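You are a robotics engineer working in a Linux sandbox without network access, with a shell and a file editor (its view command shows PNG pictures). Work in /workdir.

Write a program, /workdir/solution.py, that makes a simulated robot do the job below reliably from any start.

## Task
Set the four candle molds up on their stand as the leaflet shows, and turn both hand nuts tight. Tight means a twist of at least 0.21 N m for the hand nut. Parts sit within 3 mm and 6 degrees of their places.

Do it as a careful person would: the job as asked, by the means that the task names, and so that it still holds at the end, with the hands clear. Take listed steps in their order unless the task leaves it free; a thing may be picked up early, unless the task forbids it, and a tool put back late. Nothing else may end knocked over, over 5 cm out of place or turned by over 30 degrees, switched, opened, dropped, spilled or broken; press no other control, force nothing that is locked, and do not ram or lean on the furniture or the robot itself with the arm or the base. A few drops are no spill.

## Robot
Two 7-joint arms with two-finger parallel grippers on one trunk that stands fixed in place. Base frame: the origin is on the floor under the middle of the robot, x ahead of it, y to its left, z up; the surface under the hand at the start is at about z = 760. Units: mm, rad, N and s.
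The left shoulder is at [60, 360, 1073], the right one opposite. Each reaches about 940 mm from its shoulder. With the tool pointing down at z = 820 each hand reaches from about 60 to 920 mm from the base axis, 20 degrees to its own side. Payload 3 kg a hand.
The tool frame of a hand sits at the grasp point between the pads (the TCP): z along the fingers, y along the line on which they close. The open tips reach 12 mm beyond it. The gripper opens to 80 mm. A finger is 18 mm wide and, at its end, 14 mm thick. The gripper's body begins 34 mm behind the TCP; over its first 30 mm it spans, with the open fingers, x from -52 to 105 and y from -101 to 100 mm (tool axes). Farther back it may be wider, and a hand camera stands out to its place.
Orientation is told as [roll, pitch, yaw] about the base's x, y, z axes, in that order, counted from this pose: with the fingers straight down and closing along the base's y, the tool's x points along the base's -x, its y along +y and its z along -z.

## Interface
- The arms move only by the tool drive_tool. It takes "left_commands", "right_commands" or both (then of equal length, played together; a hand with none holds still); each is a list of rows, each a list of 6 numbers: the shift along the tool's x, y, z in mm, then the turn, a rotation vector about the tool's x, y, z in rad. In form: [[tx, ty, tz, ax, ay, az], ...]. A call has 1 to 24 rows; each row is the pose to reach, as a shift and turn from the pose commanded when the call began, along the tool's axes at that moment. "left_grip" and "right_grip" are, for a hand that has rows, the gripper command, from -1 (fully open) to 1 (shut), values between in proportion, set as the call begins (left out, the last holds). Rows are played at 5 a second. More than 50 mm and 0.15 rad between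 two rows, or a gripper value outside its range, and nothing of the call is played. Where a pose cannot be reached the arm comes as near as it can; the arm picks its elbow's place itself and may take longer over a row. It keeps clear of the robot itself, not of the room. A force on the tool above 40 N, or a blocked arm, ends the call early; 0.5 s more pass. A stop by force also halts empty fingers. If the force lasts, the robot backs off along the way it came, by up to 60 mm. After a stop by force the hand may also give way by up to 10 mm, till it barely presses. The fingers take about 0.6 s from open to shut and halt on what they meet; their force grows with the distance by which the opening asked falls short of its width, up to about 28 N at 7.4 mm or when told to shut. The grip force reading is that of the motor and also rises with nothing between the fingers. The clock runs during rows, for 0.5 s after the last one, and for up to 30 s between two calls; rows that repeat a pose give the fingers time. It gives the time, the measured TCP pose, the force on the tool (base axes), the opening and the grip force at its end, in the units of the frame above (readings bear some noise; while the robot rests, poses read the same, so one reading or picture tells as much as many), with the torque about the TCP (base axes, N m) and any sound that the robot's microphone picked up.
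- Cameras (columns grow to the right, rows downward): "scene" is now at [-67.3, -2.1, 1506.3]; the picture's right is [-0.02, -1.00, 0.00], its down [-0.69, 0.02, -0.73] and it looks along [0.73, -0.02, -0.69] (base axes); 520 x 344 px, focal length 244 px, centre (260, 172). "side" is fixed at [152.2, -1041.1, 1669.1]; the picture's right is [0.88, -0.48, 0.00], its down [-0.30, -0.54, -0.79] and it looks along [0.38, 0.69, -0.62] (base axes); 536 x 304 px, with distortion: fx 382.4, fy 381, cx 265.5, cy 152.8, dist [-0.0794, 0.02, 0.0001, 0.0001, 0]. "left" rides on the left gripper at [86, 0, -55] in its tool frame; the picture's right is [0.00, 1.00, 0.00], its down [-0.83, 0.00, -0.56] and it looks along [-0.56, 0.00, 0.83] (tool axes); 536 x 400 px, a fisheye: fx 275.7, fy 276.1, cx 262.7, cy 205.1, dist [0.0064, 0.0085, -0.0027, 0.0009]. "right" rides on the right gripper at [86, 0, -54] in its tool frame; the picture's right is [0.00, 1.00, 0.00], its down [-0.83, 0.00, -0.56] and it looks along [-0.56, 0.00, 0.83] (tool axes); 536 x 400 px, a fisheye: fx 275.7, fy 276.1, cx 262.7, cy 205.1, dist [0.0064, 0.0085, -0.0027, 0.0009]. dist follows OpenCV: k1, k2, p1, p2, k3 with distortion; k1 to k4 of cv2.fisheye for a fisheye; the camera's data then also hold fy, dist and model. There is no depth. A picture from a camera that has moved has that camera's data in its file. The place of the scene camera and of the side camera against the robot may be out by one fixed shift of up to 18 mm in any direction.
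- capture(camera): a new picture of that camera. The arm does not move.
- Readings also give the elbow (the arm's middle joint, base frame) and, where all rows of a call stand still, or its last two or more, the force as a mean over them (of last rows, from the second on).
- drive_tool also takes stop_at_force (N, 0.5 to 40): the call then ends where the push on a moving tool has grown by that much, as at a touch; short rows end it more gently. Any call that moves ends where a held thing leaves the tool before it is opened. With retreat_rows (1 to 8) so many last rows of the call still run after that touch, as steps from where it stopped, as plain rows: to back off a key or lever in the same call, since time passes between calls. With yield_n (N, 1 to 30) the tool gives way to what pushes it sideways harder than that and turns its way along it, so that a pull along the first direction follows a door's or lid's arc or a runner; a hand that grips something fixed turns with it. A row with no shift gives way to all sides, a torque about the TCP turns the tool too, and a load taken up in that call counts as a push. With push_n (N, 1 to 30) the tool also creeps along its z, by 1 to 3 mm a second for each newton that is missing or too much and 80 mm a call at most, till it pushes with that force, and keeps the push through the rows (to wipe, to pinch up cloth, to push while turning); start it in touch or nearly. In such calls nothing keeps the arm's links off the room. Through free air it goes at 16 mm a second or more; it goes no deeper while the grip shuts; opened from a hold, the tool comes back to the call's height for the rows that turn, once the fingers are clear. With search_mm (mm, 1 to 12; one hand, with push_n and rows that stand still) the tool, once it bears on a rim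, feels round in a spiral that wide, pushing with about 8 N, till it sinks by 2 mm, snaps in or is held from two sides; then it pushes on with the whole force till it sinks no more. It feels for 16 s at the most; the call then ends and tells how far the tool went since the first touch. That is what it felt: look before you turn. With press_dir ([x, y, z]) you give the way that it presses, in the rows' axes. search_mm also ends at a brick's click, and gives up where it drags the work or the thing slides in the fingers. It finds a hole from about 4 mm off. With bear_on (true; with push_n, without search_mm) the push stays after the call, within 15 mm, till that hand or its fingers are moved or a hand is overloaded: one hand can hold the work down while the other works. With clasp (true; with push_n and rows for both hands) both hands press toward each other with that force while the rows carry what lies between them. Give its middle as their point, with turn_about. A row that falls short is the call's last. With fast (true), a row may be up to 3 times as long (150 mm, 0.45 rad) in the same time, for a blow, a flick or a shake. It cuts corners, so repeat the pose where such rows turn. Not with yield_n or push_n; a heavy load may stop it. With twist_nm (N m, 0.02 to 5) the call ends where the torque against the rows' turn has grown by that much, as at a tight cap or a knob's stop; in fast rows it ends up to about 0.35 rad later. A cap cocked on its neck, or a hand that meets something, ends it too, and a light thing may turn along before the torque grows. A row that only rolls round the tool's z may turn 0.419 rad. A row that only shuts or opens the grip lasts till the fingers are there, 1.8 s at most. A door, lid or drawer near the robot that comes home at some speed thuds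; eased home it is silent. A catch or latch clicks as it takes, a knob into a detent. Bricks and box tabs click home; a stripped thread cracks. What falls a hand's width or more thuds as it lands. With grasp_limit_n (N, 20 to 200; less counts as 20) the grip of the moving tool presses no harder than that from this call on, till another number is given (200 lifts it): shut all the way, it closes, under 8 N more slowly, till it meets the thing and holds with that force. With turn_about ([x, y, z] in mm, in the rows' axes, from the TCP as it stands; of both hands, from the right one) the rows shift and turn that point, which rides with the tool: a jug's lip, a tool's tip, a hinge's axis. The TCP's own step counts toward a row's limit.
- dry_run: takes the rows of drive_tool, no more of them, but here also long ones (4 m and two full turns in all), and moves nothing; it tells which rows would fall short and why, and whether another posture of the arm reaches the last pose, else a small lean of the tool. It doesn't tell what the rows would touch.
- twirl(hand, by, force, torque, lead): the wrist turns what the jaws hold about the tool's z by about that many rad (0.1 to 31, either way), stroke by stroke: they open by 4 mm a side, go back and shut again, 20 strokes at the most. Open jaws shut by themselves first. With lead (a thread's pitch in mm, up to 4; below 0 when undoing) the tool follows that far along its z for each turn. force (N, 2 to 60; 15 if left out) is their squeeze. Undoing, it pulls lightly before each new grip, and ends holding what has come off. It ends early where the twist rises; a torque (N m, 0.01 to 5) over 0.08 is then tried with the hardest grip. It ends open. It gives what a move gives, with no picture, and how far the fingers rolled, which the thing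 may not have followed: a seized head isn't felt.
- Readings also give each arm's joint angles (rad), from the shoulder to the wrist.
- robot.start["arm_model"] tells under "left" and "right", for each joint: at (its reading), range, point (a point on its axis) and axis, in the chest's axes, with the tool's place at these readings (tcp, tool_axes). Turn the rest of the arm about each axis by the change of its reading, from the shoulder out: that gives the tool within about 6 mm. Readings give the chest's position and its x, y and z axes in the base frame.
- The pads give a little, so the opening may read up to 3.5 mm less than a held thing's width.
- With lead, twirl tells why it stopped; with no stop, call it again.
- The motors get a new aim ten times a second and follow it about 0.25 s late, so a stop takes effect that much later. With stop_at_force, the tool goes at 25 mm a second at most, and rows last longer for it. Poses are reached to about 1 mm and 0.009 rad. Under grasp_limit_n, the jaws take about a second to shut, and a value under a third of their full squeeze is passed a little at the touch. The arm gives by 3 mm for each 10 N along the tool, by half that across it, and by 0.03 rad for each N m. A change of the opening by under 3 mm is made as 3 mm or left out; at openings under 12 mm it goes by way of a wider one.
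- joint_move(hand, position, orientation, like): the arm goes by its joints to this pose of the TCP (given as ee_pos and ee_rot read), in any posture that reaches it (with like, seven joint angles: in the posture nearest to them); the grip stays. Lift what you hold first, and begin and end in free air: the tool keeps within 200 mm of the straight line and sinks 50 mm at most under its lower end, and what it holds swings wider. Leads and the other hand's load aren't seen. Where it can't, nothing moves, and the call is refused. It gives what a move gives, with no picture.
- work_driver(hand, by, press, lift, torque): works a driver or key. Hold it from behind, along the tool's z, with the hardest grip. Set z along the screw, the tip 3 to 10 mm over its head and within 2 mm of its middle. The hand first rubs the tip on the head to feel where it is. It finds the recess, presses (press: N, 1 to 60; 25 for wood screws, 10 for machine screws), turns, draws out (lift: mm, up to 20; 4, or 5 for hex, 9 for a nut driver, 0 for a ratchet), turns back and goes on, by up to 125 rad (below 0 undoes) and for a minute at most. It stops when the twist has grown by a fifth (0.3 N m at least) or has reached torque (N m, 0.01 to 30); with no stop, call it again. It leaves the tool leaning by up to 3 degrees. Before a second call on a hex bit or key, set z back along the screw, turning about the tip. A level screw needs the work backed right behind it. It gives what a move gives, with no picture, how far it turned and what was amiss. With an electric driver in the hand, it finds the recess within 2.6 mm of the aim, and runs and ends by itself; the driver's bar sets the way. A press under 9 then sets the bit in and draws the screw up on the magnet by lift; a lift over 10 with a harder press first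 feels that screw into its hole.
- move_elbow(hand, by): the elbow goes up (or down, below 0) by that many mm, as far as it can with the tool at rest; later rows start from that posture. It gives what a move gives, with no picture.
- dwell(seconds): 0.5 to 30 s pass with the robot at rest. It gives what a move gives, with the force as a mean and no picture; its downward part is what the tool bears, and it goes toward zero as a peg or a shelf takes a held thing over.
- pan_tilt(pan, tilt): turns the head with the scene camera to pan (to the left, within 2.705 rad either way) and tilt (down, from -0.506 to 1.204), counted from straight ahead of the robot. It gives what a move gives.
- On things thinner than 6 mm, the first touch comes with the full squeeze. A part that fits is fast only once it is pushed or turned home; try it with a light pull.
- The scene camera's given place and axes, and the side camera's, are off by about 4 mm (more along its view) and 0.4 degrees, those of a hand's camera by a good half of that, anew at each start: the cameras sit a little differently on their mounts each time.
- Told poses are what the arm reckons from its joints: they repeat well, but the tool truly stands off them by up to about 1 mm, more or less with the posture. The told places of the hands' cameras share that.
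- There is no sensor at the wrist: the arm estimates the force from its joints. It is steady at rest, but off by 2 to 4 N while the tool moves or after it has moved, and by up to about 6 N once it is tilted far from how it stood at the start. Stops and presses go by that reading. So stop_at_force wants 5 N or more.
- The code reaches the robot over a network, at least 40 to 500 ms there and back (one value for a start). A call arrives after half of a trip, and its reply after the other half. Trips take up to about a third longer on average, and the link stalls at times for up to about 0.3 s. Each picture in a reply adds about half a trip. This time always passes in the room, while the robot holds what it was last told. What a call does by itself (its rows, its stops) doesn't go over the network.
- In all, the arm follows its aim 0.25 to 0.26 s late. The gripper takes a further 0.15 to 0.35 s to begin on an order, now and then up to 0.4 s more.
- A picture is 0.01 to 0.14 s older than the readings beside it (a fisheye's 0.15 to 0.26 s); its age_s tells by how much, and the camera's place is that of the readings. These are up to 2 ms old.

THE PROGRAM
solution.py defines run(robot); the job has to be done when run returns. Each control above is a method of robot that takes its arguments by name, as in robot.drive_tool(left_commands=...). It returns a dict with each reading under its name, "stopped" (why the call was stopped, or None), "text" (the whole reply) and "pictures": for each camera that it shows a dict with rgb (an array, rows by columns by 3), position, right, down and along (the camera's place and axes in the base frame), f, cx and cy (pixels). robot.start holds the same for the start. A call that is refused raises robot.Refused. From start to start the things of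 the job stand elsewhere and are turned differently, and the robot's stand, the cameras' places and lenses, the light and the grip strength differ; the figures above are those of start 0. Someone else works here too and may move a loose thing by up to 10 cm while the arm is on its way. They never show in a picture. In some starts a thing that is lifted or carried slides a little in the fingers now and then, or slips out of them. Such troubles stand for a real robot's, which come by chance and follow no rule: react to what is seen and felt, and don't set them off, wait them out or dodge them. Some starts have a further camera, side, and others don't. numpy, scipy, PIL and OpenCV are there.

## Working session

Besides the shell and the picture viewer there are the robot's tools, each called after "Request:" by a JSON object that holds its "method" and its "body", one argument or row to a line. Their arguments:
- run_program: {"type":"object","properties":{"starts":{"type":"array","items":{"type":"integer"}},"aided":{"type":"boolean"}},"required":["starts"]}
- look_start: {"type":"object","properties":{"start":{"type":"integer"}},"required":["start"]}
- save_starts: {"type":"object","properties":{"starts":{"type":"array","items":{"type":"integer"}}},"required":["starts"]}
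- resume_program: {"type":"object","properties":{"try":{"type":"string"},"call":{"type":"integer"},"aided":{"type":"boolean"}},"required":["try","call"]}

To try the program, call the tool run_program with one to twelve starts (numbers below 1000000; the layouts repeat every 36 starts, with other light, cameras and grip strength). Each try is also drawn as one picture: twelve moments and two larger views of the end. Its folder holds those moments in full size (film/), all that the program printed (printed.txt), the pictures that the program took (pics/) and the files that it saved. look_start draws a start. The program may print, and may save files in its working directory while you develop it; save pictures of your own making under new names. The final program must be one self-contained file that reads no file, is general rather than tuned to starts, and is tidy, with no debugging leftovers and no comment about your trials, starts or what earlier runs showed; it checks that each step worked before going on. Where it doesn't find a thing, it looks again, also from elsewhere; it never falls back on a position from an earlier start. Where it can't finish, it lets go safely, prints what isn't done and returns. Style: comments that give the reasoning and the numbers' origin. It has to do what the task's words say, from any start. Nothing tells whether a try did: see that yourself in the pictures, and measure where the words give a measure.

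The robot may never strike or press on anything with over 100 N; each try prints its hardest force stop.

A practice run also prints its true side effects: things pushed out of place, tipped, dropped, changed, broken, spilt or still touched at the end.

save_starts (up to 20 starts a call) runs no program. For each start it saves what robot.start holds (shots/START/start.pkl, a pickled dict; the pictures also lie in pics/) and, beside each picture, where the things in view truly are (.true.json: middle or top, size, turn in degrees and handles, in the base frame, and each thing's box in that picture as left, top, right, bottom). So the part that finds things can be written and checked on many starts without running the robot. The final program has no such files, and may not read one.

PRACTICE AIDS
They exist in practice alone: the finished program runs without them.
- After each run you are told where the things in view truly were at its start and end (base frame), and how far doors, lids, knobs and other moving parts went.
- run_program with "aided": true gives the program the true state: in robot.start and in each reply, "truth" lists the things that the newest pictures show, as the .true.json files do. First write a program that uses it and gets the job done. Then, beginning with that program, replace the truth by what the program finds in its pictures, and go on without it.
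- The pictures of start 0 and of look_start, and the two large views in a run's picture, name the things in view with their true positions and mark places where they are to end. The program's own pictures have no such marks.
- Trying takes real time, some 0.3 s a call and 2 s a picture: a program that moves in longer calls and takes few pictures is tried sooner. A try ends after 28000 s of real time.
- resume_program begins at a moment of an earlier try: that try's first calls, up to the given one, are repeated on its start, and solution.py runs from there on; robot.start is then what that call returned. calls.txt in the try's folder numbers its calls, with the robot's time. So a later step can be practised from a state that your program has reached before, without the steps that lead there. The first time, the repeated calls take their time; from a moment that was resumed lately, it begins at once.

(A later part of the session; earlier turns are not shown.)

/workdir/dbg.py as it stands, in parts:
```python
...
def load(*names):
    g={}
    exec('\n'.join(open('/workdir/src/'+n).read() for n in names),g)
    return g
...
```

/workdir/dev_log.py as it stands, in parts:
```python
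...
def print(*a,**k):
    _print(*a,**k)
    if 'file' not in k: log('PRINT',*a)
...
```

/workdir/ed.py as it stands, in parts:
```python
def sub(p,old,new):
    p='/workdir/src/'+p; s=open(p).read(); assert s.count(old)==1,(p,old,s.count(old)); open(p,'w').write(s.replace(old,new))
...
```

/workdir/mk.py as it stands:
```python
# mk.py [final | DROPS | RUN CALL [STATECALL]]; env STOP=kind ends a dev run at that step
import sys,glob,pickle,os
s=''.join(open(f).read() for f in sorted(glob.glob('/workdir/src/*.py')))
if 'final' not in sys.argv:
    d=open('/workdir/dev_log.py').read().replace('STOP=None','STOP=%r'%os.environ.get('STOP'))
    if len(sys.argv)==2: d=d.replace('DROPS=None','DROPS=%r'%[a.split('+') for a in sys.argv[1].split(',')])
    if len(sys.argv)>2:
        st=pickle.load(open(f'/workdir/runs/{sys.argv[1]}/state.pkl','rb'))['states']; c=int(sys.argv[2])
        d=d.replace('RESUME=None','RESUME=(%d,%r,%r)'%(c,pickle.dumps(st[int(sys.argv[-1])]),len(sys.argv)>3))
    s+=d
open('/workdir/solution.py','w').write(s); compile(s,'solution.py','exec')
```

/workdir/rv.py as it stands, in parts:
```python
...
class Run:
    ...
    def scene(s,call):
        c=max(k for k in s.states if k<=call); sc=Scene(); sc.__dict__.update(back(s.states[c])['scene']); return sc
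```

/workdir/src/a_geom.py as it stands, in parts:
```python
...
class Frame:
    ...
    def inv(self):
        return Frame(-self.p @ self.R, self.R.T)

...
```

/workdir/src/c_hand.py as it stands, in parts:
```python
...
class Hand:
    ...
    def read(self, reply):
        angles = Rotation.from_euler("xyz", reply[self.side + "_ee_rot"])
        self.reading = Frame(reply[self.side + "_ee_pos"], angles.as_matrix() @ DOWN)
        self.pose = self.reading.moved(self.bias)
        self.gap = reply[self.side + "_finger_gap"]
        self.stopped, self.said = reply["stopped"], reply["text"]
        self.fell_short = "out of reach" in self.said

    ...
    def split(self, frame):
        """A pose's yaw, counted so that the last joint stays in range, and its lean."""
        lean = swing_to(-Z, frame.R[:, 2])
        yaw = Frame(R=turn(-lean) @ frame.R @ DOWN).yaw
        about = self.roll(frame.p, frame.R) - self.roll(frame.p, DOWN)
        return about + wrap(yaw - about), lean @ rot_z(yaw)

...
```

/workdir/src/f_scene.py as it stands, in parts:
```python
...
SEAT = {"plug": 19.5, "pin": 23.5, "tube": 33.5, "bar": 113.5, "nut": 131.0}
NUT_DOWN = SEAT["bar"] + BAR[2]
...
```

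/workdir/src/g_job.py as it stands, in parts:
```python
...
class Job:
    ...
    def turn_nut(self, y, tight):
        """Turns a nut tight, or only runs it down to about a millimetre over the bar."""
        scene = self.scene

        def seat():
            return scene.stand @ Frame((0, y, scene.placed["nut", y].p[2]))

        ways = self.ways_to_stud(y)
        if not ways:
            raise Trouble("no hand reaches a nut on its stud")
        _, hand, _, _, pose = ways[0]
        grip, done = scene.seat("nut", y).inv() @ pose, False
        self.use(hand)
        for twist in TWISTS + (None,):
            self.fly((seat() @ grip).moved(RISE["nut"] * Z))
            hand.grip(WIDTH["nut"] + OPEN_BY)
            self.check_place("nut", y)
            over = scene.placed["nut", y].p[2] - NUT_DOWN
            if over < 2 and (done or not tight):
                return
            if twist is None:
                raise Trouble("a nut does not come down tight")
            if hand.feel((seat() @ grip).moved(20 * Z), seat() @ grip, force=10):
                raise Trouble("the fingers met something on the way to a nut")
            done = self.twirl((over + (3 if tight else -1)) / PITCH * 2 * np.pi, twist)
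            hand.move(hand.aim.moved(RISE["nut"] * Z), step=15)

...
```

Request:
{"method": "run_program", "body": {
  "starts": [241,245,238,226,221,251],
  "aided": true
}}

```text
start 241: the program ran to its end; ended at 1475 s after 570 calls; force stops 0; side effects: none; picture: runs/036_start241/film.png
truly, at the start (base frame, mm): mold plug middle [720.0, 155.0, 784.0], turned -90.0 degrees; wick pin middle [860.0, -273.0, 837.0], turned -90.0 degrees; mold tube middle [877.0, 218.0, 812.0], turned 79.0 degrees; mold plug middle [720.0, 230.0, 784.0], turned -90.0 degrees; wick pin middle [858.0, -328.0, 837.0], turned -90.0 degrees; mold tube middle [783.0, 194.0, 812.0], turned -24.0 degrees; mold plug middle [650.0, 193.0, 784.0], turned -105.0 degrees; wick pin middle [812.0, -273.0, 837.0], turned -90.0 degrees; mold tube middle [707.0, 303.0, 812.0], turned 67.0 degrees; mold plug middle [565.0, 230.0, 780.0], turned 172.0 degrees; wick pin middle [811.0, -328.0, 837.0], turned -90.0 degrees; mold tube middle [800.0, 266.0, 812.0], turned -175.0 degrees; clamp bar middle [670.0, -60.0, 789.0], turned -90.0 degrees; hand nut middle [733.0, -255.0, 780.0], turned -47.0 degrees; hand nut middle [703.0, -383.0, 780.0], turned 72.0 degrees; teal t-shirt middle [691.0, 589.0, 791.0], its own corners (two of the hem, then the upper outer ends) [[659.0, 578.0, 769.0], [685.0, 571.0, 761.0], [749.0, 503.0, 761.0], [664.0, 689.0, 762.0]], the middle of its top edge [735.0, 606.0, 762.0], 21% lying open
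truly, at the end (base frame, mm): mold plug middle [798.0, -92.0, 804.0], turned -148.0 degrees; wick pin middle [798.0, 34.0, 857.0], turned -52.0 degrees; mold tube middle [800.0, -156.0, 846.0], turned -71.0 degrees; mold plug middle [798.0, -29.0, 804.0], turned -146.0 degrees; wick pin middle [798.0, -90.0, 857.0], turned -76.0 degrees; mold tube middle [798.0, -30.0, 846.0], turned -105.0 degrees; mold plug middle [800.0, -156.0, 804.0], turned -170.0 degrees; wick pin middle [799.0, -154.0, 857.0], turned -83.0 degrees; mold tube middle [799.0, -92.0, 846.0], turned 49.0 degrees; mold plug middle [798.0, 36.0, 804.0], turned 27.0 degrees; wick pin middle [798.0, -27.0, 857.0], turned -21.0 degrees; mold tube middle [797.0, 36.0, 846.0], turned 34.0 degrees; clamp bar middle [798.0, -60.0, 891.0], turned -90.0 degrees; hand nut middle [797.0, 80.0, 904.0], turned -77.0 degrees; hand nut middle [800.0, -200.0, 904.0], turned 83.0 degrees; teal t-shirt middle [691.0, 589.0, 791.0], its own corners (two of the hem, then the upper outer ends) [[659.0, 578.0, 769.0], [685.0, 571.0, 761.0], [749.0, 503.0, 761.0], [664.0, 689.0, 762.0]], the middle of its top edge [735.0, 606.0, 762.0], 21% lying open
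Looking again: the right arm did not get to its goal: stopped in row 4 (right hand): the held thing left the tool; the commanded pose is now the measured one
Looking again: a plug is not where it was seen
Looking again: the right arm did not get to its goal: stopped in row 4 (right hand): the held thing left the tool; the commanded pose is now the measured one
Done.

start 245: the program ran to its end; ended at 1092 s after 420 calls; force stops 0; side effects: none; picture: runs/036_start245/film.png
truly, at the start (base frame, mm): mold plug middle [743.0, 213.0, 781.0], turned 10.0 degrees; wick pin middle [860.0, -373.0, 837.0], turned -90.0 degrees; mold tube middle [865.0, 55.0, 812.0], turned -90.0 degrees; mold plug middle [720.0, 130.0, 784.0], turned -90.0 degrees; wick pin middle [858.0, -428.0, 837.0], turned -90.0 degrees; mold tube middle [839.0, 185.0, 812.0], turned -72.0 degrees; mold plug middle [578.0, 85.0, 784.0], turned -172.0 degrees; wick pin middle [812.0, -373.0, 837.0], turned -90.0 degrees; mold tube middle [782.0, 41.0, 812.0], turned -177.0 degrees; mold plug middle [642.0, 189.0, 784.0], turned 161.0 degrees; wick pin middle [811.0, -428.0, 837.0], turned -90.0 degrees; mold tube middle [795.0, 130.0, 812.0], turned -90.0 degrees; clamp bar middle [670.0, -160.0, 789.0], turned -90.0 degrees; hand nut middle [708.0, -399.0, 780.0], turned 125.0 degrees; hand nut middle [666.0, -502.0, 780.0], turned -33.0 degrees; teal t-shirt middle [691.0, 489.0, 791.0], its own corners (two of the hem, then the upper outer ends) [[659.0, 478.0, 769.0], [685.0, 471.0, 761.0], [749.0, 403.0, 761.0], [664.0, 589.0, 762.0]], the middle of its top edge [735.0, 506.0, 762.0], 21% lying open
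truly, at the end (base frame, mm): mold plug middle [798.0, -62.0, 804.0], turned -65.0 degrees; wick pin middle [798.0, -65.0, 857.0], turned -89.0 degrees; mold tube middle [798.0, -62.0, 846.0], turned 9.0 degrees; mold plug middle [799.0, -255.0, 804.0], turned -130.0 degrees; wick pin middle [798.0, -129.0, 857.0], turned -98.0 degrees; mold tube middle [799.0, -127.0, 846.0], turned -132.0 degrees; mold plug middle [798.0, -191.0, 804.0], turned 158.0 degrees; wick pin middle [798.0, -194.0, 857.0], turned -70.0 degrees; mold tube middle [799.0, -255.0, 846.0], turned -76.0 degrees; mold plug middle [799.0, -127.0, 804.0], turned 50.0 degrees; wick pin middle [798.0, -253.0, 857.0], turned -63.0 degrees; mold tube middle [798.0, -191.0, 846.0], turned 180.0 degrees; clamp bar middle [798.0, -159.0, 891.0], turned -90.0 degrees; hand nut middle [798.0, -300.0, 904.0], turned 116.0 degrees; hand nut middle [798.0, -20.0, 904.0], turned 105.0 degrees; teal t-shirt middle [691.0, 489.0, 791.0], its own corners (two of the hem, then the upper outer ends) [[659.0, 478.0, 769.0], [685.0, 471.0, 761.0], [749.0, 403.0, 761.0], [664.0, 589.0, 762.0]], the middle of its top edge [735.0, 506.0, 762.0], 21% lying open
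Done.

start 238: the program ran to its end; ended at 1205 s after 436 calls; force stops 0; side effects: none; picture: runs/036_start238/film.png
truly, at the start (base frame, mm): mold plug middle [753.0, 41.0, 784.0], turned 94.0 degrees; wick pin middle [860.0, -373.0, 837.0], turned -90.0 degrees; mold tube middle [747.0, 192.0, 812.0], turned 127.0 degrees; mold plug middle [719.0, 113.0, 784.0], turned 0.0 degrees; wick pin middle [858.0, -428.0, 837.0], turned -90.0 degrees; mold tube middle [818.0, 136.0, 812.0], turned -2.0 degrees; mold plug middle [595.0, 67.0, 784.0], turned -72.0 degrees; wick pin middle [812.0, -373.0, 837.0], turned -90.0 degrees; mold tube middle [846.0, 201.0, 812.0], turned 26.0 degrees; mold plug middle [601.0, -111.0, 784.0], turned -71.0 degrees; wick pin middle [811.0, -428.0, 837.0], turned -90.0 degrees; mold tube middle [860.0, 66.0, 812.0], turned 99.0 degrees; clamp bar middle [670.0, -160.0, 789.0], turned -90.0 degrees; hand nut middle [583.0, -329.0, 780.0], turned 140.0 degrees; hand nut middle [643.0, -517.0, 780.0], turned -109.0 degrees; blue project board middle [740.0, -160.0, 780.0], turned -90.0 degrees
truly, at the end (base frame, mm): mold plug middle [796.0, -63.0, 804.0], turned 175.0 degrees; wick pin middle [796.0, -66.0, 857.0], turned -90.0 degrees; mold tube middle [797.0, -126.0, 846.0], turned 99.0 degrees; mold plug middle [799.0, -256.0, 804.0], turned -79.0 degrees; wick pin middle [800.0, -127.0, 857.0], turned -100.0 degrees; mold tube middle [798.0, -191.0, 846.0], turned -22.0 degrees; mold plug middle [797.0, -191.0, 804.0], turned -92.0 degrees; wick pin middle [795.0, -191.0, 857.0], turned -62.0 degrees; mold tube middle [799.0, -256.0, 846.0], turned -113.0 degrees; mold plug middle [797.0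, -127.0, 804.0], turned -22.0 degrees; wick pin middle [801.0, -254.0, 857.0], turned -60.0 degrees; mold tube middle [796.0, -63.0, 846.0], turned -161.0 degrees; clamp bar middle [797.0, -160.0, 891.0], turned -89.0 degrees; hand nut middle [800.0, -300.0, 904.0], turned 74.0 degrees; hand nut middle [795.0, -20.0, 905.0], turned 107.0 degrees; teal t-shirt middle [691.0, 489.0, 791.0], its own corners (two of the hem, then the upper outer ends) [[659.0, 478.0, 769.0], [685.0, 471.0, 761.0], [749.0, 403.0, 761.0], [664.0, 589.0, 762.0]], the middle of its top edge [735.0, 506.0, 762.0], 21% lying open
truly, parts that move: top right desk drawer slides from 0 (shut) to 297 (open) mm: 0 at the start, 0 to 0 on the way, 0 at the end
Done.

start 226: the program ran to its end; ended at 1108 s after 402 calls; force stops 0; side effects: none; picture: runs/036_start226/film.png
truly, at the start (base frame, mm): mold plug middle [718.0, 19.0, 784.0], turned -102.0 degrees; wick pin middle [860.0, -423.0, 837.0], turned -90.0 degrees; mold tube middle [693.0, 144.0, 812.0], turned -58.0 degrees; mold plug middle [720.0, 80.0, 784.0], turned -90.0 degrees; wick pin middle [858.0, -478.0, 837.0], turned -90.0 degrees; mold tube middle [779.0, 64.0, 812.0], turned -70.0 degrees; mold plug middle [581.0, 32.0, 784.0], turned -120.0 degrees; wick pin middle [812.0, -423.0, 837.0], turned -90.0 degrees; mold tube middle [784.0, -10.0, 812.0], turned -139.0 degrees; mold plug middle [650.0, 9.0, 784.0], turned -19.0 degrees; wick pin middle [811.0, -478.0, 837.0], turned -90.0 degrees; mold tube middle [826.0, 149.0, 812.0], turned 51.0 degrees; clamp bar middle [670.0, -210.0, 789.0], turned -90.0 degrees; hand nut middle [588.0, -416.0, 780.0], turned -100.0 degrees; hand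 nut middle [669.0, -561.0, 780.0], turned -41.0 degrees; teal t-shirt middle [691.0, 439.0, 791.0], its own corners (two of the hem, then the upper outer ends) [[659.0, 428.0, 769.0], [685.0, 421.0, 761.0], [749.0, 353.0, 761.0], [664.0, 539.0, 762.0]], the middle of its top edge [735.0, 456.0, 762.0], 21% lying open
truly, at the end (base frame, mm): mold plug middle [800.0, -306.0, 804.0], turned 106.0 degrees; wick pin middle [800.0, -117.0, 857.0], turned -103.0 degrees; mold tube middle [799.0, -178.0, 846.0], turned -77.0 degrees; mold plug middle [799.0, -114.0, 804.0], turned 59.0 degrees; wick pin middle [800.0, -304.0, 857.0], turned -164.0 degrees; mold tube middle [800.0, -305.0, 846.0], turned -130.0 degrees; mold plug middle [799.0, -178.0, 804.0], turned -179.0 degrees; wick pin middle [799.0, -180.0, 857.0], turned -68.0 degrees; mold tube middle [799.0, -242.0, 846.0], turned -160.0 degrees; mold plug middle [798.0, -242.0, 804.0], turned -9.0 degrees; wick pin middle [799.0, -240.0, 857.0], turned -71.0 degrees; mold tube middle [799.0, -114.0, 846.0], turned 119.0 degrees; clamp bar middle [799.0, -211.0, 891.0], turned -90.0 degrees; hand nut middle [797.0, -70.0, 904.0], turned -135.0 degrees; hand nut middle [799.0, -350.0, 904.0], turned -22.0 degrees; teal t-shirt middle [691.0, 439.0, 791.0], its own corners (two of the hem, then the upper outer ends) [[659.0, 428.0, 769.0], [685.0, 421.0, 761.0], [749.0, 353.0, 761.0], [664.0, 539.0, 762.0]], the middle of its top edge [735.0, 456.0, 762.0], 21% lying open
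truly, parts that move: top right desk drawer slides from 0 (shut) to 297 (open) mm: 0 at the start, 0 to 0 on the way, 0 at the end
Done.

start 221: the program ran to its end; ended at 2350 s after 948 calls; force stops 0; side effects: none; picture: runs/036_start221/film.png
truly, at the start (base frame, mm): mold plug middle [708.0, 72.0, 784.0], turned 178.0 degrees; wick pin middle [860.0, -373.0, 837.0], turned -90.0 degrees; mold tube middle [865.0, 55.0, 812.0], turned -90.0 degrees; mold plug middle [800.0, 115.0, 784.0], turned 90.0 degrees; wick pin middle [858.0, -428.0, 837.0], turned -90.0 degrees; mold tube middle [862.0, 194.0, 812.0], turned -174.0 degrees; mold plug middle [620.0, 38.0, 784.0], turned 34.0 degrees; wick pin middle [812.0, -373.0, 837.0], turned -90.0 degrees; mold tube middle [702.0, 147.0, 812.0], turned 120.0 degrees; mold plug middle [566.0, 180.0, 781.0], turned 74.0 degrees; wick pin middle [811.0, -428.0, 837.0], turned -90.0 degrees; mold tube middle [803.0, 190.0, 812.0], turned -145.0 degrees; clamp bar middle [670.0, -160.0, 789.0], turned -90.0 degrees; hand nut middle [740.0, -385.0, 780.0], turned -90.0 degrees; hand nut middle [650.0, -509.0, 780.0], turned -86.0 degrees; teal t-shirt middle [691.0, 489.0, 791.0], its own corners (two of the hem, then the upper outer ends) [[659.0, 478.0, 769.0], [685.0, 472.0, 761.0], [749.0, 403.0, 761.0], [664.0, 589.0, 762.0]], the middle of its top edge [734.0, 506.0, 762.0], 21% lying open
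truly, at the end (base frame, mm): mold plug middle [798.0, -127.0, 804.0], turned 180.0 degrees; wick pin middle [800.0, -61.0, 857.0], turned -95.0 degrees; mold tube middle [798.0, -62.0, 846.0], turned 11.0 degrees; mold plug middle [797.0, -62.0, 805.0], turned 135.0 degrees; wick pin middle [798.0, -129.0, 857.0], turned -98.0 degrees; mold tube middle [800.0, -191.0, 846.0], turned -106.0 degrees; mold plug middle [800.0, -191.0, 805.0], turned 16.0 degrees; wick pin middle [800.0, -193.0, 857.0], turned -77.0 degrees; mold tube middle [800.0, -254.0, 846.0], turned -148.0 degrees; mold plug middle [800.0, -254.0, 805.0], turned -138.0 degrees; wick pin middle [798.0, -254.0, 857.0], turned -61.0 degrees; mold tube middle [799.0, -127.0, 847.0], turned -132.0 degrees; clamp bar middle [797.0, -158.0, 896.0], turned -89.0 degrees; hand nut middle [802.0, -298.0, 915.0], turned -96.0 degrees; hand nut middle [795.0, -19.0, 904.0], turned -95.0 degrees; teal t-shirt middle [691.0, 489.0, 791.0], its own corners (two of the hem, then the upper outer ends) [[659.0, 478.0, 769.0], [685.0, 472.0, 761.0], [749.0, 403.0, 761.0], [664.0, 589.0, 762.0]], the middle of its top edge [734.0, 506.0, 762.0], 21% lying open
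truly, parts that move: top right desk drawer slides from 0 (shut) to 297 (open) mm: 0 at the start, 0 to 0 on the way, 0 at the end
Looking again: the nut is not seen in its place
Looking again: no nut was found that a hand can take to the stand
Trying again: the nut does not go into its place
Looking again: the nut is not seen in its place
Looking again: the nut is not seen in its place
Looking again: the nut is not seen in its place
Looking again: the nut is not seen in its place
Looking again: the nut is not seen in its place
Not done: 1 nut(s) not in place, the nuts not tight

start 251: the program ran to its end; ended at 1164 s after 446 calls; force stops 0; side effects: none; picture: runs/036_start251/film.png
truly, at the start (base frame, mm): mold plug middle [738.0, 6.0, 784.0], turned -78.0 degrees; wick pin middle [860.0, -423.0, 837.0], turned -90.0 degrees; mold tube middle [745.0, 195.0, 778.0], turned 179.0 degrees; mold plug middle [780.0, 76.0, 784.0], turned -165.0 degrees; wick pin middle [858.0, -478.0, 837.0], turned -90.0 degrees; mold tube middle [874.0, 28.0, 812.0], turned 45.0 degrees; mold plug middle [578.0, -57.0, 784.0], turned -153.0 degrees; wick pin middle [812.0, -423.0, 837.0], turned -90.0 degrees; mold tube middle [869.0, 86.0, 812.0], turned -7.0 degrees; mold plug middle [567.0, 73.0, 781.0], turned -128.0 degrees; wick pin middle [811.0, -478.0, 837.0], turned -90.0 degrees; mold tube middle [811.0, 137.0, 812.0], turned 176.0 degrees; clamp bar middle [670.0, -210.0, 789.0], turned -90.0 degrees; hand nut middle [637.0, -449.0, 780.0], turned 39.0 degrees; hand nut middle [661.0, -552.0, 780.0], turned -151.0 degrees; blue project board middle [740.0, -210.0, 780.0], turned -90.0 degrees
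truly, at the end (base frame, mm): mold plug middle [798.0, -242.0, 804.0], turned 173.0 degrees; wick pin middle [798.0, -116.0, 857.0], turned -116.0 degrees; mold tube middle [798.0, -114.0, 846.0], turned -116.0 degrees; mold plug middle [799.0, -305.0, 804.0], turned 126.0 degrees; wick pin middle [798.0, -303.0, 857.0], turned -161.0 degrees; mold tube middle [800.0, -304.0, 846.0], turned 117.0 degrees; mold plug middle [798.0, -179.0, 804.0], turned -173.0 degrees; wick pin middle [798.0, -176.0, 857.0], turned -72.0 degrees; mold tube middle [798.0, -179.0, 846.0], turned 53.0 degrees; mold plug middle [798.0, -114.0, 804.0], turned 94.0 degrees; wick pin middle [799.0, -240.0, 857.0], turned -67.0 degrees; mold tube middle [799.0, -242.0, 846.0], turned 157.0 degrees; clamp bar middle [798.0, -209.0, 891.0], turned -90.0 degrees; hand nut middle [796.0, -70.0, 904.0], turned 34.0 degrees; hand nut middle [799.0, -350.0, 904.0], turned -110.0 degrees; teal t-shirt middle [691.0, 439.0, 791.0], its own corners (two of the hem, then the upper outer ends) [[659.0, 428.0, 769.0], [685.0, 421.0, 761.0], [749.0, 353.0, 761.0], [664.0, 539.0, 762.0]], the middle of its top edge [735.0, 456.0, 762.0], 21% lying open
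truly, parts that move: top right desk drawer slides from 0 (shut) to 297 (open) mm: 0 at the start, 0 to 0 on the way, 0 at the end
Done.
```

```bash
cd /workdir && cp final_031.py solution.py; n=$(ls runs | tail -1 | cut -c1-3); for d in runs/${n}_*; do echo == $d; grep -h " PIN " $d/log.txt | cut -d' ' -f3-; awk '/MOVE tube/{p=1} /MOVE (bar|plug|pin|nut)/{p=0} p' $d/log.txt | grep -E "feel (6|12|18)|placed tube" | cut -c1-110 | sed -e 's/stopped in.*//' | cut -d' ' -f3-; done
```

```text
== runs/036_start221
   feel 6 True off [ 0.1 -0.1  5.3] gap 35.7 
   feel 12 True off [ 0.7  0.3 11.4] gap 35.9 
   placed tube -96.0 True [-0.4  0.5  0.3] 0.96/112 err [-0.4 -1.2  0.8] tilt 0.8/0
   feel 6 True off [0.5 0.1 9.4] gap 35.7 
   feel 12 True off [ 0.1 -0.2  9.6] gap 35.7 
   feel 18 True off [ 0.5 -0.6 10.3] gap 35.7 
   placed tube 32.0 True [0.7 0.1 0.6] 0.93/70 err [ 0.1  0.8 -0. ] tilt 1.5/2
   feel 6 True off [0.5 0.2 4.5] gap 35.7 
   placed tube -32.0 True [ 0.6 -0.3  0.2] 0.88/112 err [-0.5 -0.6  0.5] tilt 0.2/0
   feel 6 True off [-0.2  0.7  6.6] gap 35.5 
   feel 12 True off [ 1.2 -0.4 10.1] gap 35.5 
   placed tube 96.0 True [0.6 0.1 0.5] 0.91/114 err [ 0.6 -0.6  0.3] tilt 0.3/0
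== runs/036_start226
PIN  +96 middle 2.90 | lean at release 1.5 toward 68, at end 2.5 toward -65
PIN  +32 middle 2.32 | lean at release 2.1 toward 91, at end 2.3 toward -54
PIN  -32 middle 2.44 | lean at release 2.4 toward -2, at end 2.6 toward 82
PIN  -96 middle 2.78 | lean at release 2.3 toward -144, at end 2.7 toward 85
   feel 6 True off [0.3 0.2 8.4] gap 35.5 
   feel 12 True off [0.3 0.4 8.7] gap 35.5 
   feel 18 True off [ 0.5  0.4 11.9] gap 35.5 
   placed tube 32.0 True [ 0.4 -0.3  0.2] 0.78/74 err [-1.5  0.4  0.5] tilt 0.4/0
   feel 6 True off [1.  0.4 9.7] gap 35.5 
   feel 12 True off [ 0.2  1.1 10. ] gap 35.5 
   feel 18 True off [ 0.7 -0.3 10. ] gap 35.5 
   placed tube -32.0 True [ 0.8 -0.3  0.6] 0.89/115 err [-1.5  0.9  0. ] tilt 1.4/1
   feel 6 True off [-0.7  0.   4.7] gap 35.5 
   placed tube -96.0 True [0.7 0.7 0.3] 0.97/113 err [-1.5 -0.   0.8] tilt 0.3/0
   feel 6 True off [ 0.3 -0.1  6.8] gap 35.9 
   feel 12 True off [ 1.2  1.1 10.1] gap 35.9 
   feel 18 True off [ 1.1  0.5 10.3] gap 35.9 
   placed tube 96.0 True [ 1.4 -0.4  0.7] 0.97/117 err [-1.5  0.1  0.9] tilt 0.2/0
== runs/036_start238
PIN  +96 middle 2.02 | lean at release 2.7 toward -1, at end 2.4 toward -86
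PIN  +32 middle 2.63 | lean at release 2.8 toward -50, at end 2.7 toward 6
PIN  -32 middle 2.88 | lean at release 2.2 toward -55, at end 2.5 toward 173
PIN  -96 middle 2.83 | lean at release 2.4 toward 81, at end 2.7 toward 48
   feel 6 True off [ 0.5 -0.5 11.3] gap 35.5 
   feel 12 True off [0.1 0.4 8. ] gap 35.5 
   feel 18 True off [ 0.9  1.3 10.3] gap 35.5 
   placed tube 32.0 True [ 1.2 -0.1  0.5] 0.74/113 err [-1.3 -0.3  0.1] tilt 1.4/1
   feel 6 True off [ 0.5 -0.6 10.9] gap 35.4 
   feel 12 True off [0.3 0.4 7.1] gap 35.4 
   feel 18 True off [ 0.3  0.2 11.9] gap 35.2 
   placed tube -32.0 True [0.2 0.5 0.4] 1.00/75 err [-1.8  0.6  0. ] tilt 0.6/0
   feel 6 True off [0.2 0.  5.4] gap 35.4 
   feel 12 True off [ 0.4  0.4 11.8] gap 35.2 
   feel 18 True off [ 0.6  0.  11.7] gap 35.2 
   placed tube -96.0 True [ 0.1 -0.2  0.4] 0.96/114 err [-0.8  1.   0.4] tilt 0.6/0
   feel 6 True off [-0.1 -0.1  9.2] gap 35.5 
   feel 12 True off [1.1 0.7 8.7] gap 35.5 
   feel 18 True off [ 1.3  0.3 10.9] gap 35.7 
   placed tube 96.0 True [0.2 0.7 0.4] 0.96/113 err [-1.4  0.5  0.2] tilt 0.1/0
== runs/036_start241
PIN  +96 middle 2.24 | lean at release 2.3 toward 24, at end 2.2 toward -79
PIN  +32 middle 1.53 | lean at release 2.1 toward 64, at end 2.0 toward 73
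PIN  -32 middle 2.71 | lean at release 2.1 toward 123, at end 2.6 toward 87
PIN  -96 middle 2.45 | lean at release 2.4 toward 34, at end 2.5 toward 111
   feel 6 True off [ 0.3  0.3 11.5] gap 35.6 
   feel 12 True off [ 0.3 -0.9  9.3] gap 35.6 
   feel 18 True off [-0.1 -0.8 12.2] gap 35.6 
   feel 6 True off [-0.2  0.1 13.2] gap 35.6 
   feel 12 True off [ 1.7 -0.1  9.5] gap 35.5 
   feel 18 True off [-0.7 -0.8  7.4] gap 35.5 
   placed tube -32.0 True [-0.6  0.   0.2] 0.92/103 err [-0.4  0.3  1. ] tilt 0.4/1
   feel 6 True off [ 0.1  0.8 11.2] gap 35.5 
   feel 12 True off [-0.2 -0.7  9.7] gap 35.5 
   feel 18 True off [ 0.9 -1.1 10.3] gap 35.5 
   placed tube 32.0 True [ 0.7 -1.1  0. ] 0.60/112 err [-0.3 -0.7 -1.3] tilt 0.8/0
   feel 6 True off [ 1.  -0.1 10.5] gap 36.1 
   feel 12 True off [-0.3 -0.5  9.8] gap 36.1 
   feel 18 True off [ 1.9 -0.3 10.2] gap 36.0 
   placed tube 96.0 True [-0.2  0.2  1.1] 0.96/114 err [-0.8  0.2  0.5] tilt 1.0/1
   feel 6 True off [-0.  -0.   5.3] gap 35.8 
   feel 12 True off [ 1.1  0.5 11.4] gap 35.9 
   placed tube -96.0 True [-0.1  0.4  0.3] 0.95/111 err [ 0.5 -1.   1.1] tilt 0.4/0
== runs/036_start245
PIN  +96 middle 1.32 | lean at release 2.7 toward -88, at end 2.4 toward -75
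PIN  +32 middle 1.66 | lean at release 2.2 toward 105, at end 2.0 toward -93
PIN  -32 middle 2.14 | lean at release 1.9 toward 30, at end 2.0 toward -90
PIN  -96 middle 2.55 | lean at release 2.8 toward 35, at end 2.7 toward 107
   feel 6 True off [ 0.5 -0.3  5.1] gap 35.9 
   feel 12 True off [ 0.8  0.1 11.4] gap 35.9 
   placed tube -96.0 True [0.3 0.  0. ] 0.89/112 err [0.2 1.2 0.5] tilt 0.6/0
   feel 6 True off [0.2 0.  7.9] gap 35.6 
   feel 12 True off [0.3 0.7 8.9] gap 35.6 
   feel 18 True off [ 0.2  0.5 11.9] gap 35.6 
   placed tube -32.0 True [-0.2  0.5  0.2] 0.77/111 err [-0.4  0.5  0.7] tilt 0.4/0
   feel 6 True off [-0.1  0.7  4.5] gap 35.4 
   placed tube 32.0 True [ 2.  -0.8  0.2] 0.86/111 err [ 0.2 -0.3  0.5] tilt 1.3/0
   feel 6 True off [ 0.2 -0.5 10.3] gap 35.4 
   feel 12 True off [ 0.4  0.2 10.3] gap 35.4 
   feel 18 True off [0.8 0.5 9.3] gap 35.1 
   placed tube 96.0 True [0.2 1.3 1. ] 0.97/113 err [-0.3  0.3  0.2] tilt 0.5/1
== runs/036_start251
PIN  +96 middle 2.51 | lean at release 1.3 toward 138, at end 2.6 toward -67
PIN  +32 middle 1.70 | lean at release 2.4 toward 26, at end 2.4 toward 79
PIN  -32 middle 2.37 | lean at release 2.6 toward 60, at end 2.5 toward 77
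PIN  -96 middle 2.70 | lean at release 2.3 toward -145, at end 2.4 toward 114
   feel 6 True off [0.5 0.5 9.4] gap 35.6 
   feel 12 True off [0.4 0.2 9.1] gap 35.3 
   feel 18 True off [-0.1  0.6 11.3] gap 35.3 
   placed tube -32.0 True [-0.3  0.1  0.9] 1.00/76 err [-1.1  0.2 -0.7] tilt 0.3/0
   feel 6 True off [ 0.2 -0.5 10.2] gap 36.0 
   feel 12 True off [ 0.6 -0.2  9.3] gap 36.0 
   feel 18 True off [ 1.7 -0.9  9.9] gap 35.6 
   placed tube 32.0 True [ 0.5 -1.3  0.9] 1.00/105 err [ 0.8  0.1 -0.8] tilt 1.0/2
   feel 6 True off [0.1 0.3 6.4] gap 35.6 
   feel 12 True off [ 0.6  0.3 10.9] gap 35.6 
   feel 18 True off [ 0.3  0.6 11.8] gap 35.6 
   placed tube -96.0 True [1.6 0.6 0.1] 0.79/112 err [-0.8 -0.3 -0.3] tilt 0.8/0
   feel 6 True off [0.  0.1 9. ] gap 35.6 
   feel 12 True off [0.9 0.3 8.5] gap 35.6 
   feel 18 True off [ 1.   1.  11.7] gap 35.6 
   placed tube 96.0 True [ 0.7 -0.7  0.9] 0.91/117 err [-0.6  0.4  0.3] tilt 1.5/178
```

```bash
cd /workdir; cp -r src src_036; cp src_031/*.py src/; python3 mk.py final; md5sum solution.py; awk '/MOVE bar/{p=1} p' runs/036_start221/log.txt | sed -e 's/board.*block \[[^]]*\]//; s/stopped in row.*//' | cut -c1-170 | head -75
```

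```text
c0b892d9d4a48e4f7c4c74d090007349  solution.py
[318 659s] MOVE bar right [ 670.5 -160.3  790.2] -> 0.0 cost 1.8 yaw 90->90 lean -0
[321 666s]    follow bar [ 670.6 -160.1  784.9] 1.00/232 err [ 0.6 -0.1  0.9] tilt 0.0/0
[323 668s]    follow bar [ 670.8 -160.1  785. ] 0.95/211 err [ 0.8 -0.1  1. ] tilt 0.0/0
[324 672s]    feel 10 False off [ 0.2 -0.2  0.7] gap 60.5 
[325 672s]    follow bar [ 670.8 -160.1  785. ] 0.88/128 err [ 0.8 -0.1  1. ] tilt 0.0/0
[329 678s]    load [-0.5 -0.3 12.3] 0.13/167 [ 671. -159.  938.] err [1. 0. 1.] tilt 0.1/0
[329 678s]    stand [ 800.7 -159.6  772.3] 0.03 0.98/187
[331 685s]    feel 6 True off [ 0.8 -0.1  6.3] gap 47.5 
[332 686s]    feel 12 True off [ 0.1  0.1 11.9] gap 47.5 
[333 688s]    feel 18 True off [ 0.   0.  11.8] gap 47.5 
[336 691s]    stand [ 800.7 -159.6  772.3] 0.03 0.00/0
[336 691s]    placed bar 0.0 True [ 0.9 -0.2  1.9] 0.85/169 err [0.5 0.2 0.7] tilt 0.0/1
[336 691s] MOVE nut right [ 740.5 -385.2  780.9] -> -140.0 cost 0.8 yaw 22->50 lean -0
[339 698s]    follow nut [ 740.9 -385.7  772.2] 1.00/80 err [ 0.9 -0.7  0.7] tilt 0.0/0
[341 702s]    follow nut [ 741.2 -385.9  772.4] 1.00/80 err [ 1.2 -0.9  0.9] tilt 0.0/0
[342 705s]    feel 10 False off [-0.5  0.2 -0.1] gap 42.4 
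[343 705s]    follow nut [ 741.3 -386.   772.5] 0.89/82 err [ 1.3 -1.   1. ] tilt 0.0/0
[347 712s]    load [-0.5 -0.4 18.1] 0.12/58 [ 801.7 -299.9  938.1] err [ 0.7 -0.9  0.6] tilt 0.3/0
[347 712s]    stand [ 800.3 -160.   772.4] 0.13 0.86/172
[349 715s]    stand [ 800.6 -160.5  772.5] 0.11 0.88/173
[350 717s]    feel 6 True off [ 0.2 -0.2  4.3] gap 29.0 
[353 720s]    stand [ 800.2 -160.3  772.5] 0.06 0.88/177
[353 720s]    placed nut -140.0 True [ 0.6 -0.3  0.1] 0.74/80 err [ 0.9 -0.6  0.1] tilt 0.0/0
[353 720s] MOVE nut right [ 649.7 -509.2  780.1] -> 140.0 cost 1.5 yaw 27->-140 lean -6
[356 726s]    follow nut [ 651.2 -509.5  771.5] 0.96/80 err [ 1.2 -0.5  0. ] tilt 0.0/0
[358 729s]    follow nut [ 651.3 -509.6  772. ] 1.00/80 err [ 1.3 -0.6  0.5] tilt 0.0/0
[359 732s]    feel 10 False off [ 0.1  0.3 -0. ] gap 42.0 
[360 732s]    follow nut [ 651.2 -509.6  772.4] 1.00/80 err [ 1.2 -0.6  0.9] tilt 0.0/0
[365 744s]    load [-1.7 -0.4 18.8] 0.17/60 [797.9 -20.9 939.9] err [-0.2 -2.9  0.4] tilt 0.5/1
[365 744s]    stand [ 800.  -161.2  772.4] 0.06 0.96/147
[367 747s]    stand [ 800.  -161.4  772.2] 0.05 0.92/169
[368 749s]    feel 6 True off [ 0.1 -0.2 11.4] gap 29.0 
[371 752s]    load [-1.7 -0.4 18.7] 0.12/58 [799.9 -19.8 938.2] err [-1.1 -2.8  0.7] tilt 0.3/1
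[371 752s]    stand [ 800.  -161.4  772.1] 0.08 0.88/163
[373 755s]    stand [ 799.7 -161.7  772. ] 0.09 0.89/160
[374 757s]    feel 6 True off [ 0.1  0.6 11.8] gap 29.0 
[377 760s]    load [-1.7 -0.4 18.7] 0.14/58 [799.8 -20.4 937.4] err [-1.2 -2.5  0.9] tilt 0.3/0
[377 760s]    stand [ 799.8 -161.5  771.9] 0.07 0.90/166
[379 763s]    stand [ 799.7 -161.4  771.8] 0.08 0.92/165
[380 765s]    feel 6 True off [ 0.3 -0.3 12.9] gap 29.0 
[383 768s]    load [-1.7 -0.4 18.8] 0.16/62 [799.4 -20.2 936.2] err [-0.6 -3.2  0.7] tilt 0.3/1
[383 768s]    stand [ 799.6 -161.8  771.7] 0.20 0.91/160
[385 772s]    stand [ 799.5 -161.6  771.7] 0.22 0.90/165
[386 774s]    feel 6 True off [ 0.5 -0.4 12. ] gap 29.0 
[389 777s]    load [-1.7 -0.4 18.8] 0.07/60 [799.4 -20.  938. ] err [-0.6 -3.   0.5] tilt 0.1/0
[389 777s]    stand [ 799.5 -161.7  771.6] 0.19 0.92/165
[391 780s]    stand [ 799.3 -161.4  771.5] 0.23 0.96/166
[392 782s]    feel 6 True off [-0.4  0.3 12. ] gap 29.0 
[395 785s]    load [-1.7 -0.4 18.8] 0.13/62 [800.7 -20.4 937.5] err [-0.3 -2.4  0. ] tilt 0.2/0
[395 785s]    stand [ 799.8 -161.7  771.4] 0.24 0.90/176
[397 788s]    stand [ 799.5 -161.8  771.4] 0.23 0.92/161
[398 790s]    feel 6 True off [-0.1  0.2 12.5] gap 29.0 
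[401 793s]    load [-1.7 -0.4 18.7] 0.10/60 [799.8 -20.2 937.5] err [-1.2 -2.2  0. ] tilt 0.1/0
[401 793s]    stand [ 799.5 -161.7  771.4] 0.22 0.96/164
[403 795s]    stand [ 799.4 -161.9  771.3] 0.21 0.95/166
[404 798s]    feel 6 True off [1.2 0.5 5.6] gap 29.0 
[405 800s]    feel 12 True off [ 0.3  0.  12. ] gap 29.0 
[406 801s]    feel 18 True off [ 0.1  0.  11.9] gap 29.0 
[409 804s]    stand [ 799.4 -161.6  771.3] 0.21 0.95/164
[409 804s]    placed nut 140.0 True [-0.  -0.4  1.5] 0.90/80 err [-0.1 -2.1  0.3] tilt 0.0/0
[409 804s] MOVE turn 140.0 False
[412 808s]    stand [ 799.3 -161.8  771.3] 0.23 0.98/165
[412 808s]    placed nut 140.0 True [ 0.1 -0.5  1.7] 0.29/80 err [-0.2 -2.2  0.4] tilt 0.0/0
[413 812s]    feel 10 False off [-0.3  0.2  0.2] gap 42.0 
[414 881s]   stop twirl None ['fingers rolled: 20.944', 'strokes: 7'] [796.1, -20.4, 918.9] [-0.24, 0.0, 0.01]
[415 947s]   stop twirl None ['fingers rolled: 15.708', 'strokes: 6'] [796.1, -19.5, 915.5] [-0.25, -0.21, 0.06]
[416 997s]   stop twirl the twist at the wrist rose to the torque asked for ['fingers rolled: 3.176', 'strokes: 5'] [795.3, -21.0, 914.7] [-0.27, 0.02, 0.07]
[420 1005s]    stand [ 797.5 -160.7  771.2] 1.09 0.96/142
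[420 1005s]    placed nut 140.0 True [ 0.1 -0.3 -6.5] 0.72/80 err [-0.  -2.   0.2] tilt 0.0/0
[420 1005s] MOVE turn -140.0 True
[424 1014s]    stand [ 798.3 -158.7  771.3] 1.10 0.84/145
[424 1014s]    placed nut -140.0 False [ 0.   0.  -4.2] 0.28/80 
[424 1014s] PRINT Looking again: the nut is not seen in its place
[451 1064s]    placed nut -140.0 False [-0.2 -0.1 -6.2] 0.28/255 
[460 1107s]  inspect nut [ 655.7 -214.7  773. ] 19 False 0.27/49
```

```bash
cd /workdir && cat > t44.py <<'E'
import glob,re,sys,numpy as np
for d in sorted(sum((glob.glob('runs/%s_*/log.txt'%n) for n in sys.argv[1:]),[])):
    L=open(d).read().split('MOVE turn')[1:]
    if not L: continue
    out=[]
    for seg in L[:4]:
        z=[float(m.split()[2])+7.5 for m in re.findall(r'placed nut \S+ \w+ \[([^\]]*)\]',seg.split('SURVEY')[0])]
        r=[float(x) for x in re.findall(r'rolled: ([\d.]+)',seg)]
        out.append('%s roll %.1fmm%s'%('>'.join('%.1f'%v for v in z[:4]),sum(r)*1.25/6.283,'*'*seg.count('rose to')))
    print(d[5:-8].replace('start',''),' | '.join(out))
E
python3 t44.py 021 022 030 036
```

```text
021_114 7.9>1.1 roll 6.9mm | 8.3>0.5 roll 7.4mm* | 1.1>0.5 roll 0.7mm* | 0.9>0.7 roll 0.8mm*
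021_117 7.3>1.5 roll 6.3mm | 8.0>0.2 roll 7.9mm* | 1.6>0.6 roll 0.5mm* | 0.4>0.4 roll 0.1mm*
021_119 7.2>1.0 roll 6.2mm | 8.0>0.8 roll 7.5mm* | 1.1>0.0 roll 1.5mm* | 1.0>0.9 roll 0.4mm*
021_129 8.6>0.8 roll 7.6mm | 8.3>1.0 roll 7.6mm* | 1.1>1.2 roll 0.3mm* | 1.1>0.7 roll 0.6mm*
021_131 8.2>1.0 roll 7.2mm | 8.1>0.8 roll 7.4mm* | 1.0>0.7 roll 0.4mm* | 1.0>0.8 roll 0.0mm*
021_133 7.7>0.8 roll 6.7mm | 8.0>0.6 roll 7.6mm* | 0.7>-0.2 roll 1.0mm* | 0.4>0.5 roll 1.3mm*
021_134 7.7>0.8 roll 6.7mm | 8.0>0.2 roll 7.7mm* | 1.1>1.0 roll 0.5mm* | 0.4>0.4 roll 0.0mm*
021_136 7.8>0.9 roll 6.8mm | 7.8>0.6 roll 7.6mm* | 1.2>0.6 roll 0.8mm* | 0.7>0.6 roll 0.0mm*
021_139 7.3>1.5 roll 6.3mm | 7.6>0.2 roll 7.6mm* | 1.2>0.2 roll 1.2mm* | 0.6>0.5 roll 0.2mm*
021_142 6.7>1.1 roll 5.7mm | 7.8>0.2 roll 7.6mm* | 1.6>-0.4 roll 1.4mm* | 0.6>0.5 roll 0.8mm*
021_143 7.8>1.3 roll 6.8mm | 7.5>0.1 roll 7.3mm* | 1.4>0.8 roll 0.9mm* | 0.7>0.6 roll 1.2mm*
022_151 8.4>1.2 roll 7.3mm | 7.8>0.4 roll 7.6mm* | 1.5>-0.1 roll 1.0mm |  roll 0.0mm
022_157 7.6>0.9 roll 6.6mm | 7.2>-0.1 roll 7.6mm* | 0.8>0.0 roll 0.9mm* | 0.1>0.2 roll 0.1mm*
022_158 7.4>1.1 roll 6.4mm | 7.0>-0.6 roll 7.8mm* | 1.0>0.4 roll 1.0mm* | -0.4>-0.4 roll 0.1mm*
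022_159 7.6>1.2 roll 6.6mm | 7.9>0.5 roll 7.5mm* | 1.4>0.4 roll 0.9mm* | 0.7>0.7 roll 0.1mm*
022_160 8.6>1.3 roll 7.6mm | 7.8>0.3 roll 7.5mm* | 0.9>1.3 roll 1.0mm* | 0.6>0.4 roll 0.0mm*
022_161 8.0>1.0 roll 7.0mm | 7.4>-0.1 roll 7.7mm* | 1.1>0.9 roll 1.2mm* | 0.0>-0.1 roll 1.3mm*
022_166 8.3>2.9>0.8 roll 7.9mm | 9.3>0.8 roll 8.0mm* | 0.9>1.2 roll 1.0mm* | 1.0>0.9 roll 1.2mm*
022_168 7.7>1.3 roll 6.7mm | 7.7>0.6 roll 7.6mm* | 1.3>0.6 roll 0.7mm* | 0.7>0.5 roll 0.2mm*
022_171 7.9>1.1 roll 6.9mm | 8.3>0.6 roll 7.4mm* | 1.0>0.8 roll 0.5mm* | 0.9>0.8 roll 0.6mm*
022_173 8.3>1.6 roll 7.3mm | 8.2>0.6 roll 7.8mm* | 1.4>1.5 roll 0.2mm* | 0.5>0.5 roll 0.1mm*
022_174 7.9>1.0 roll 6.9mm | 7.8>0.9 roll 7.5mm* | 1.5>0.6 roll 0.6mm* | 1.1>0.8 roll 0.6mm*
030_180 7.9>1.1 roll 6.9mm | 8.2>0.9 roll 7.6mm* | 1.3>0.7 roll 0.7mm* | 1.2>1.0 roll 0.0mm*
030_182 7.8>1.2 roll 6.8mm | 8.1>0.9 roll 7.3mm* | 1.6>1.0 roll 0.7mm* | 1.1>0.8 roll 0.2mm*
030_185 7.2>1.3 roll 6.2mm | 6.9>-0.1 roll 7.6mm* | 1.3>0.6 roll 0.7mm* | -0.3>-0.2 roll 0.3mm*
030_188 7.2>1.3 roll 6.2mm | 7.8>-0.1 roll 7.5mm* | 1.4>0.3 roll 0.9mm* | 0.1>0.0 roll 0.2mm*
030_192 7.0>0.8 roll 6.0mm | 7.0>-0.1 roll 7.6mm* | 1.4>0.1 roll 1.3mm* | 0.1>0.1 roll 0.4mm*
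030_198 7.9>1.0 roll 6.9mm | 7.8>0.1 roll 7.6mm* | 1.1>0.7 roll 1.1mm* | 0.3>0.1 roll 0.0mm*
030_200 7.4>1.4 roll 6.4mm | 8.2>0.8 roll 7.6mm* | 1.5>0.4 roll 1.6mm* | 1.1>0.8 roll 0.5mm*
030_213 7.8>0.9 roll 6.8mm | 8.0>0.8 roll 7.6mm* | 1.2>0.6 roll 1.4mm* | 0.8>0.7 roll 0.0mm*
036_221 9.2>1.0 roll 7.9mm* | 3.3>1.3 roll 0.0mm
036_226 8.1>1.0 roll 7.1mm | 7.7>0.6 roll 7.4mm* | 1.1>0.7 roll 0.5mm* | 0.8>0.7 roll 0.6mm*
036_238 8.1>0.9 roll 7.1mm | 8.2>0.7 roll 7.7mm* | 1.4>1.0 roll 0.3mm* | 0.6>0.6 roll 0.0mm*
036_241 8.3>0.8 roll 7.3mm | 7.4>-0.2 roll 7.4mm* | 1.0>0.5 roll 0.5mm* | 0.1>0.3 roll 0.0mm*
036_245 8.1>1.4 roll 7.1mm | 7.9>0.6 roll 7.4mm* | 1.1>0.7 roll 0.6mm* | 0.7>0.6 roll 0.0mm*
036_251 8.2>0.9 roll 7.2mm | 7.9>0.4 roll 7.4mm* | 0.9>0.2 roll 0.4mm* | 0.4>0.5 roll 0.0mm*
```

```bash
cd /workdir && python3 - <<'E'
from ed import *
sub('g_job.py','''        grip, done = scene.seat("nut", y).inv() @ pose, False
''','''        grip, done, down = scene.seat("nut", y).inv() @ pose, False, NUT_DOWN
''')
sub('g_job.py','''            over = scene.placed["nut", y].p[2] - NUT_DOWN
            if over < 2 and (done or not tight):
''','''            # A nut has 7.5 mm to go at the most. What is measured beyond that is the view's
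            # error, and would have a nut that is only to be run down press on the bar.
            height = scene.placed["nut", y].p[2]
            down = max(down, height - (SEAT["nut"] - NUT_DOWN))
            over = height - down
            if over < 2.5 and (done or not tight):
''')
E
python3 - <<'E'
import json,glob
fs=glob.glob('/workdir/shots/0/**/*.true.json',recursive=True); print(fs)
seen=set()
for f in fs:
    d=json.load(open(f)); d=d if isinstance(d,list) else d.get('things',d)
    for t in d:
        k=(t['name'],tuple(sorted(t)))
        if k not in seen and any(w in t['name'] for w in ('pin','plug','stand','place','goal','mold','nut','bar')) or set(t)-{'name','centre','size','yaw','tilt','foot_top_z','box'} and k not in seen: seen.add(k); print(str(t)[:260])
E
ls start0/pics
```

```text
['/workdir/shots/0/pics/000_side.true.json', '/workdir/shots/0/pics/000_scene.true.json', '/workdir/shots/0/pics/000_right.true.json', '/workdir/shots/0/pics/000_left.true.json']
{'name': 'mold plug', 'centre': [741.0, 36.0, 784.0], 'size': [40.0, 40.0, 25.0], 'yaw': -178.0, 'tilt': 0, 'foot_top_z': [772.0, 797.0], 'box': [263, 130, 273, 140]}
{'name': 'wick pin', 'centre': [860.0, -373.0, 837.0], 'size': [13.0, 13.0, 122.0], 'yaw': -90.0, 'tilt': 2, 'foot_top_z': [776.0, 898.0], 'box': [359, 160, 367, 185]}
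{'name': 'mold tube', 'centre': [853.0, 77.0, 812.0], 'size': [37.0, 36.0, 80.0], 'yaw': 93.0, 'tilt': 0, 'foot_top_z': [772.0, 852.0], 'box': [282, 106, 292, 127]}
{'name': 'clamp bar', 'centre': [670.0, -160.0, 789.0], 'size': [316.0, 48.0, 10.0], 'yaw': -90.0, 'tilt': 0, 'foot_top_z': [784.0, 794.0], 'box': [251, 141, 309, 199]}
{'name': 'hand nut', 'centre': [615.0, -369.0, 780.0], 'size': [32.0, 32.0, 17.0], 'yaw': -125.0, 'tilt': 0, 'foot_top_z': [772.0, 789.0], 'box': [291, 208, 301, 219]}
{'name': 'wick pin', 'centre': [860.0, -373.0, 837.0], 'size': [13.0, 13.0, 122.0], 'yaw': -90.0, 'tilt': 2, 'foot_top_z': [776.0, 898.0]}
{'name': 'mold plug', 'centre': [878.0, 184.0, 784.0], 'size': [40.0, 40.0, 25.0], 'yaw': 102.0, 'tilt': 0, 'foot_top_z': [772.0, 797.0]}
000_left.json
000_left.png
000_right.json
000_right.png
000_scene.json
000_scene.png
000_side.json
000_side.png
```

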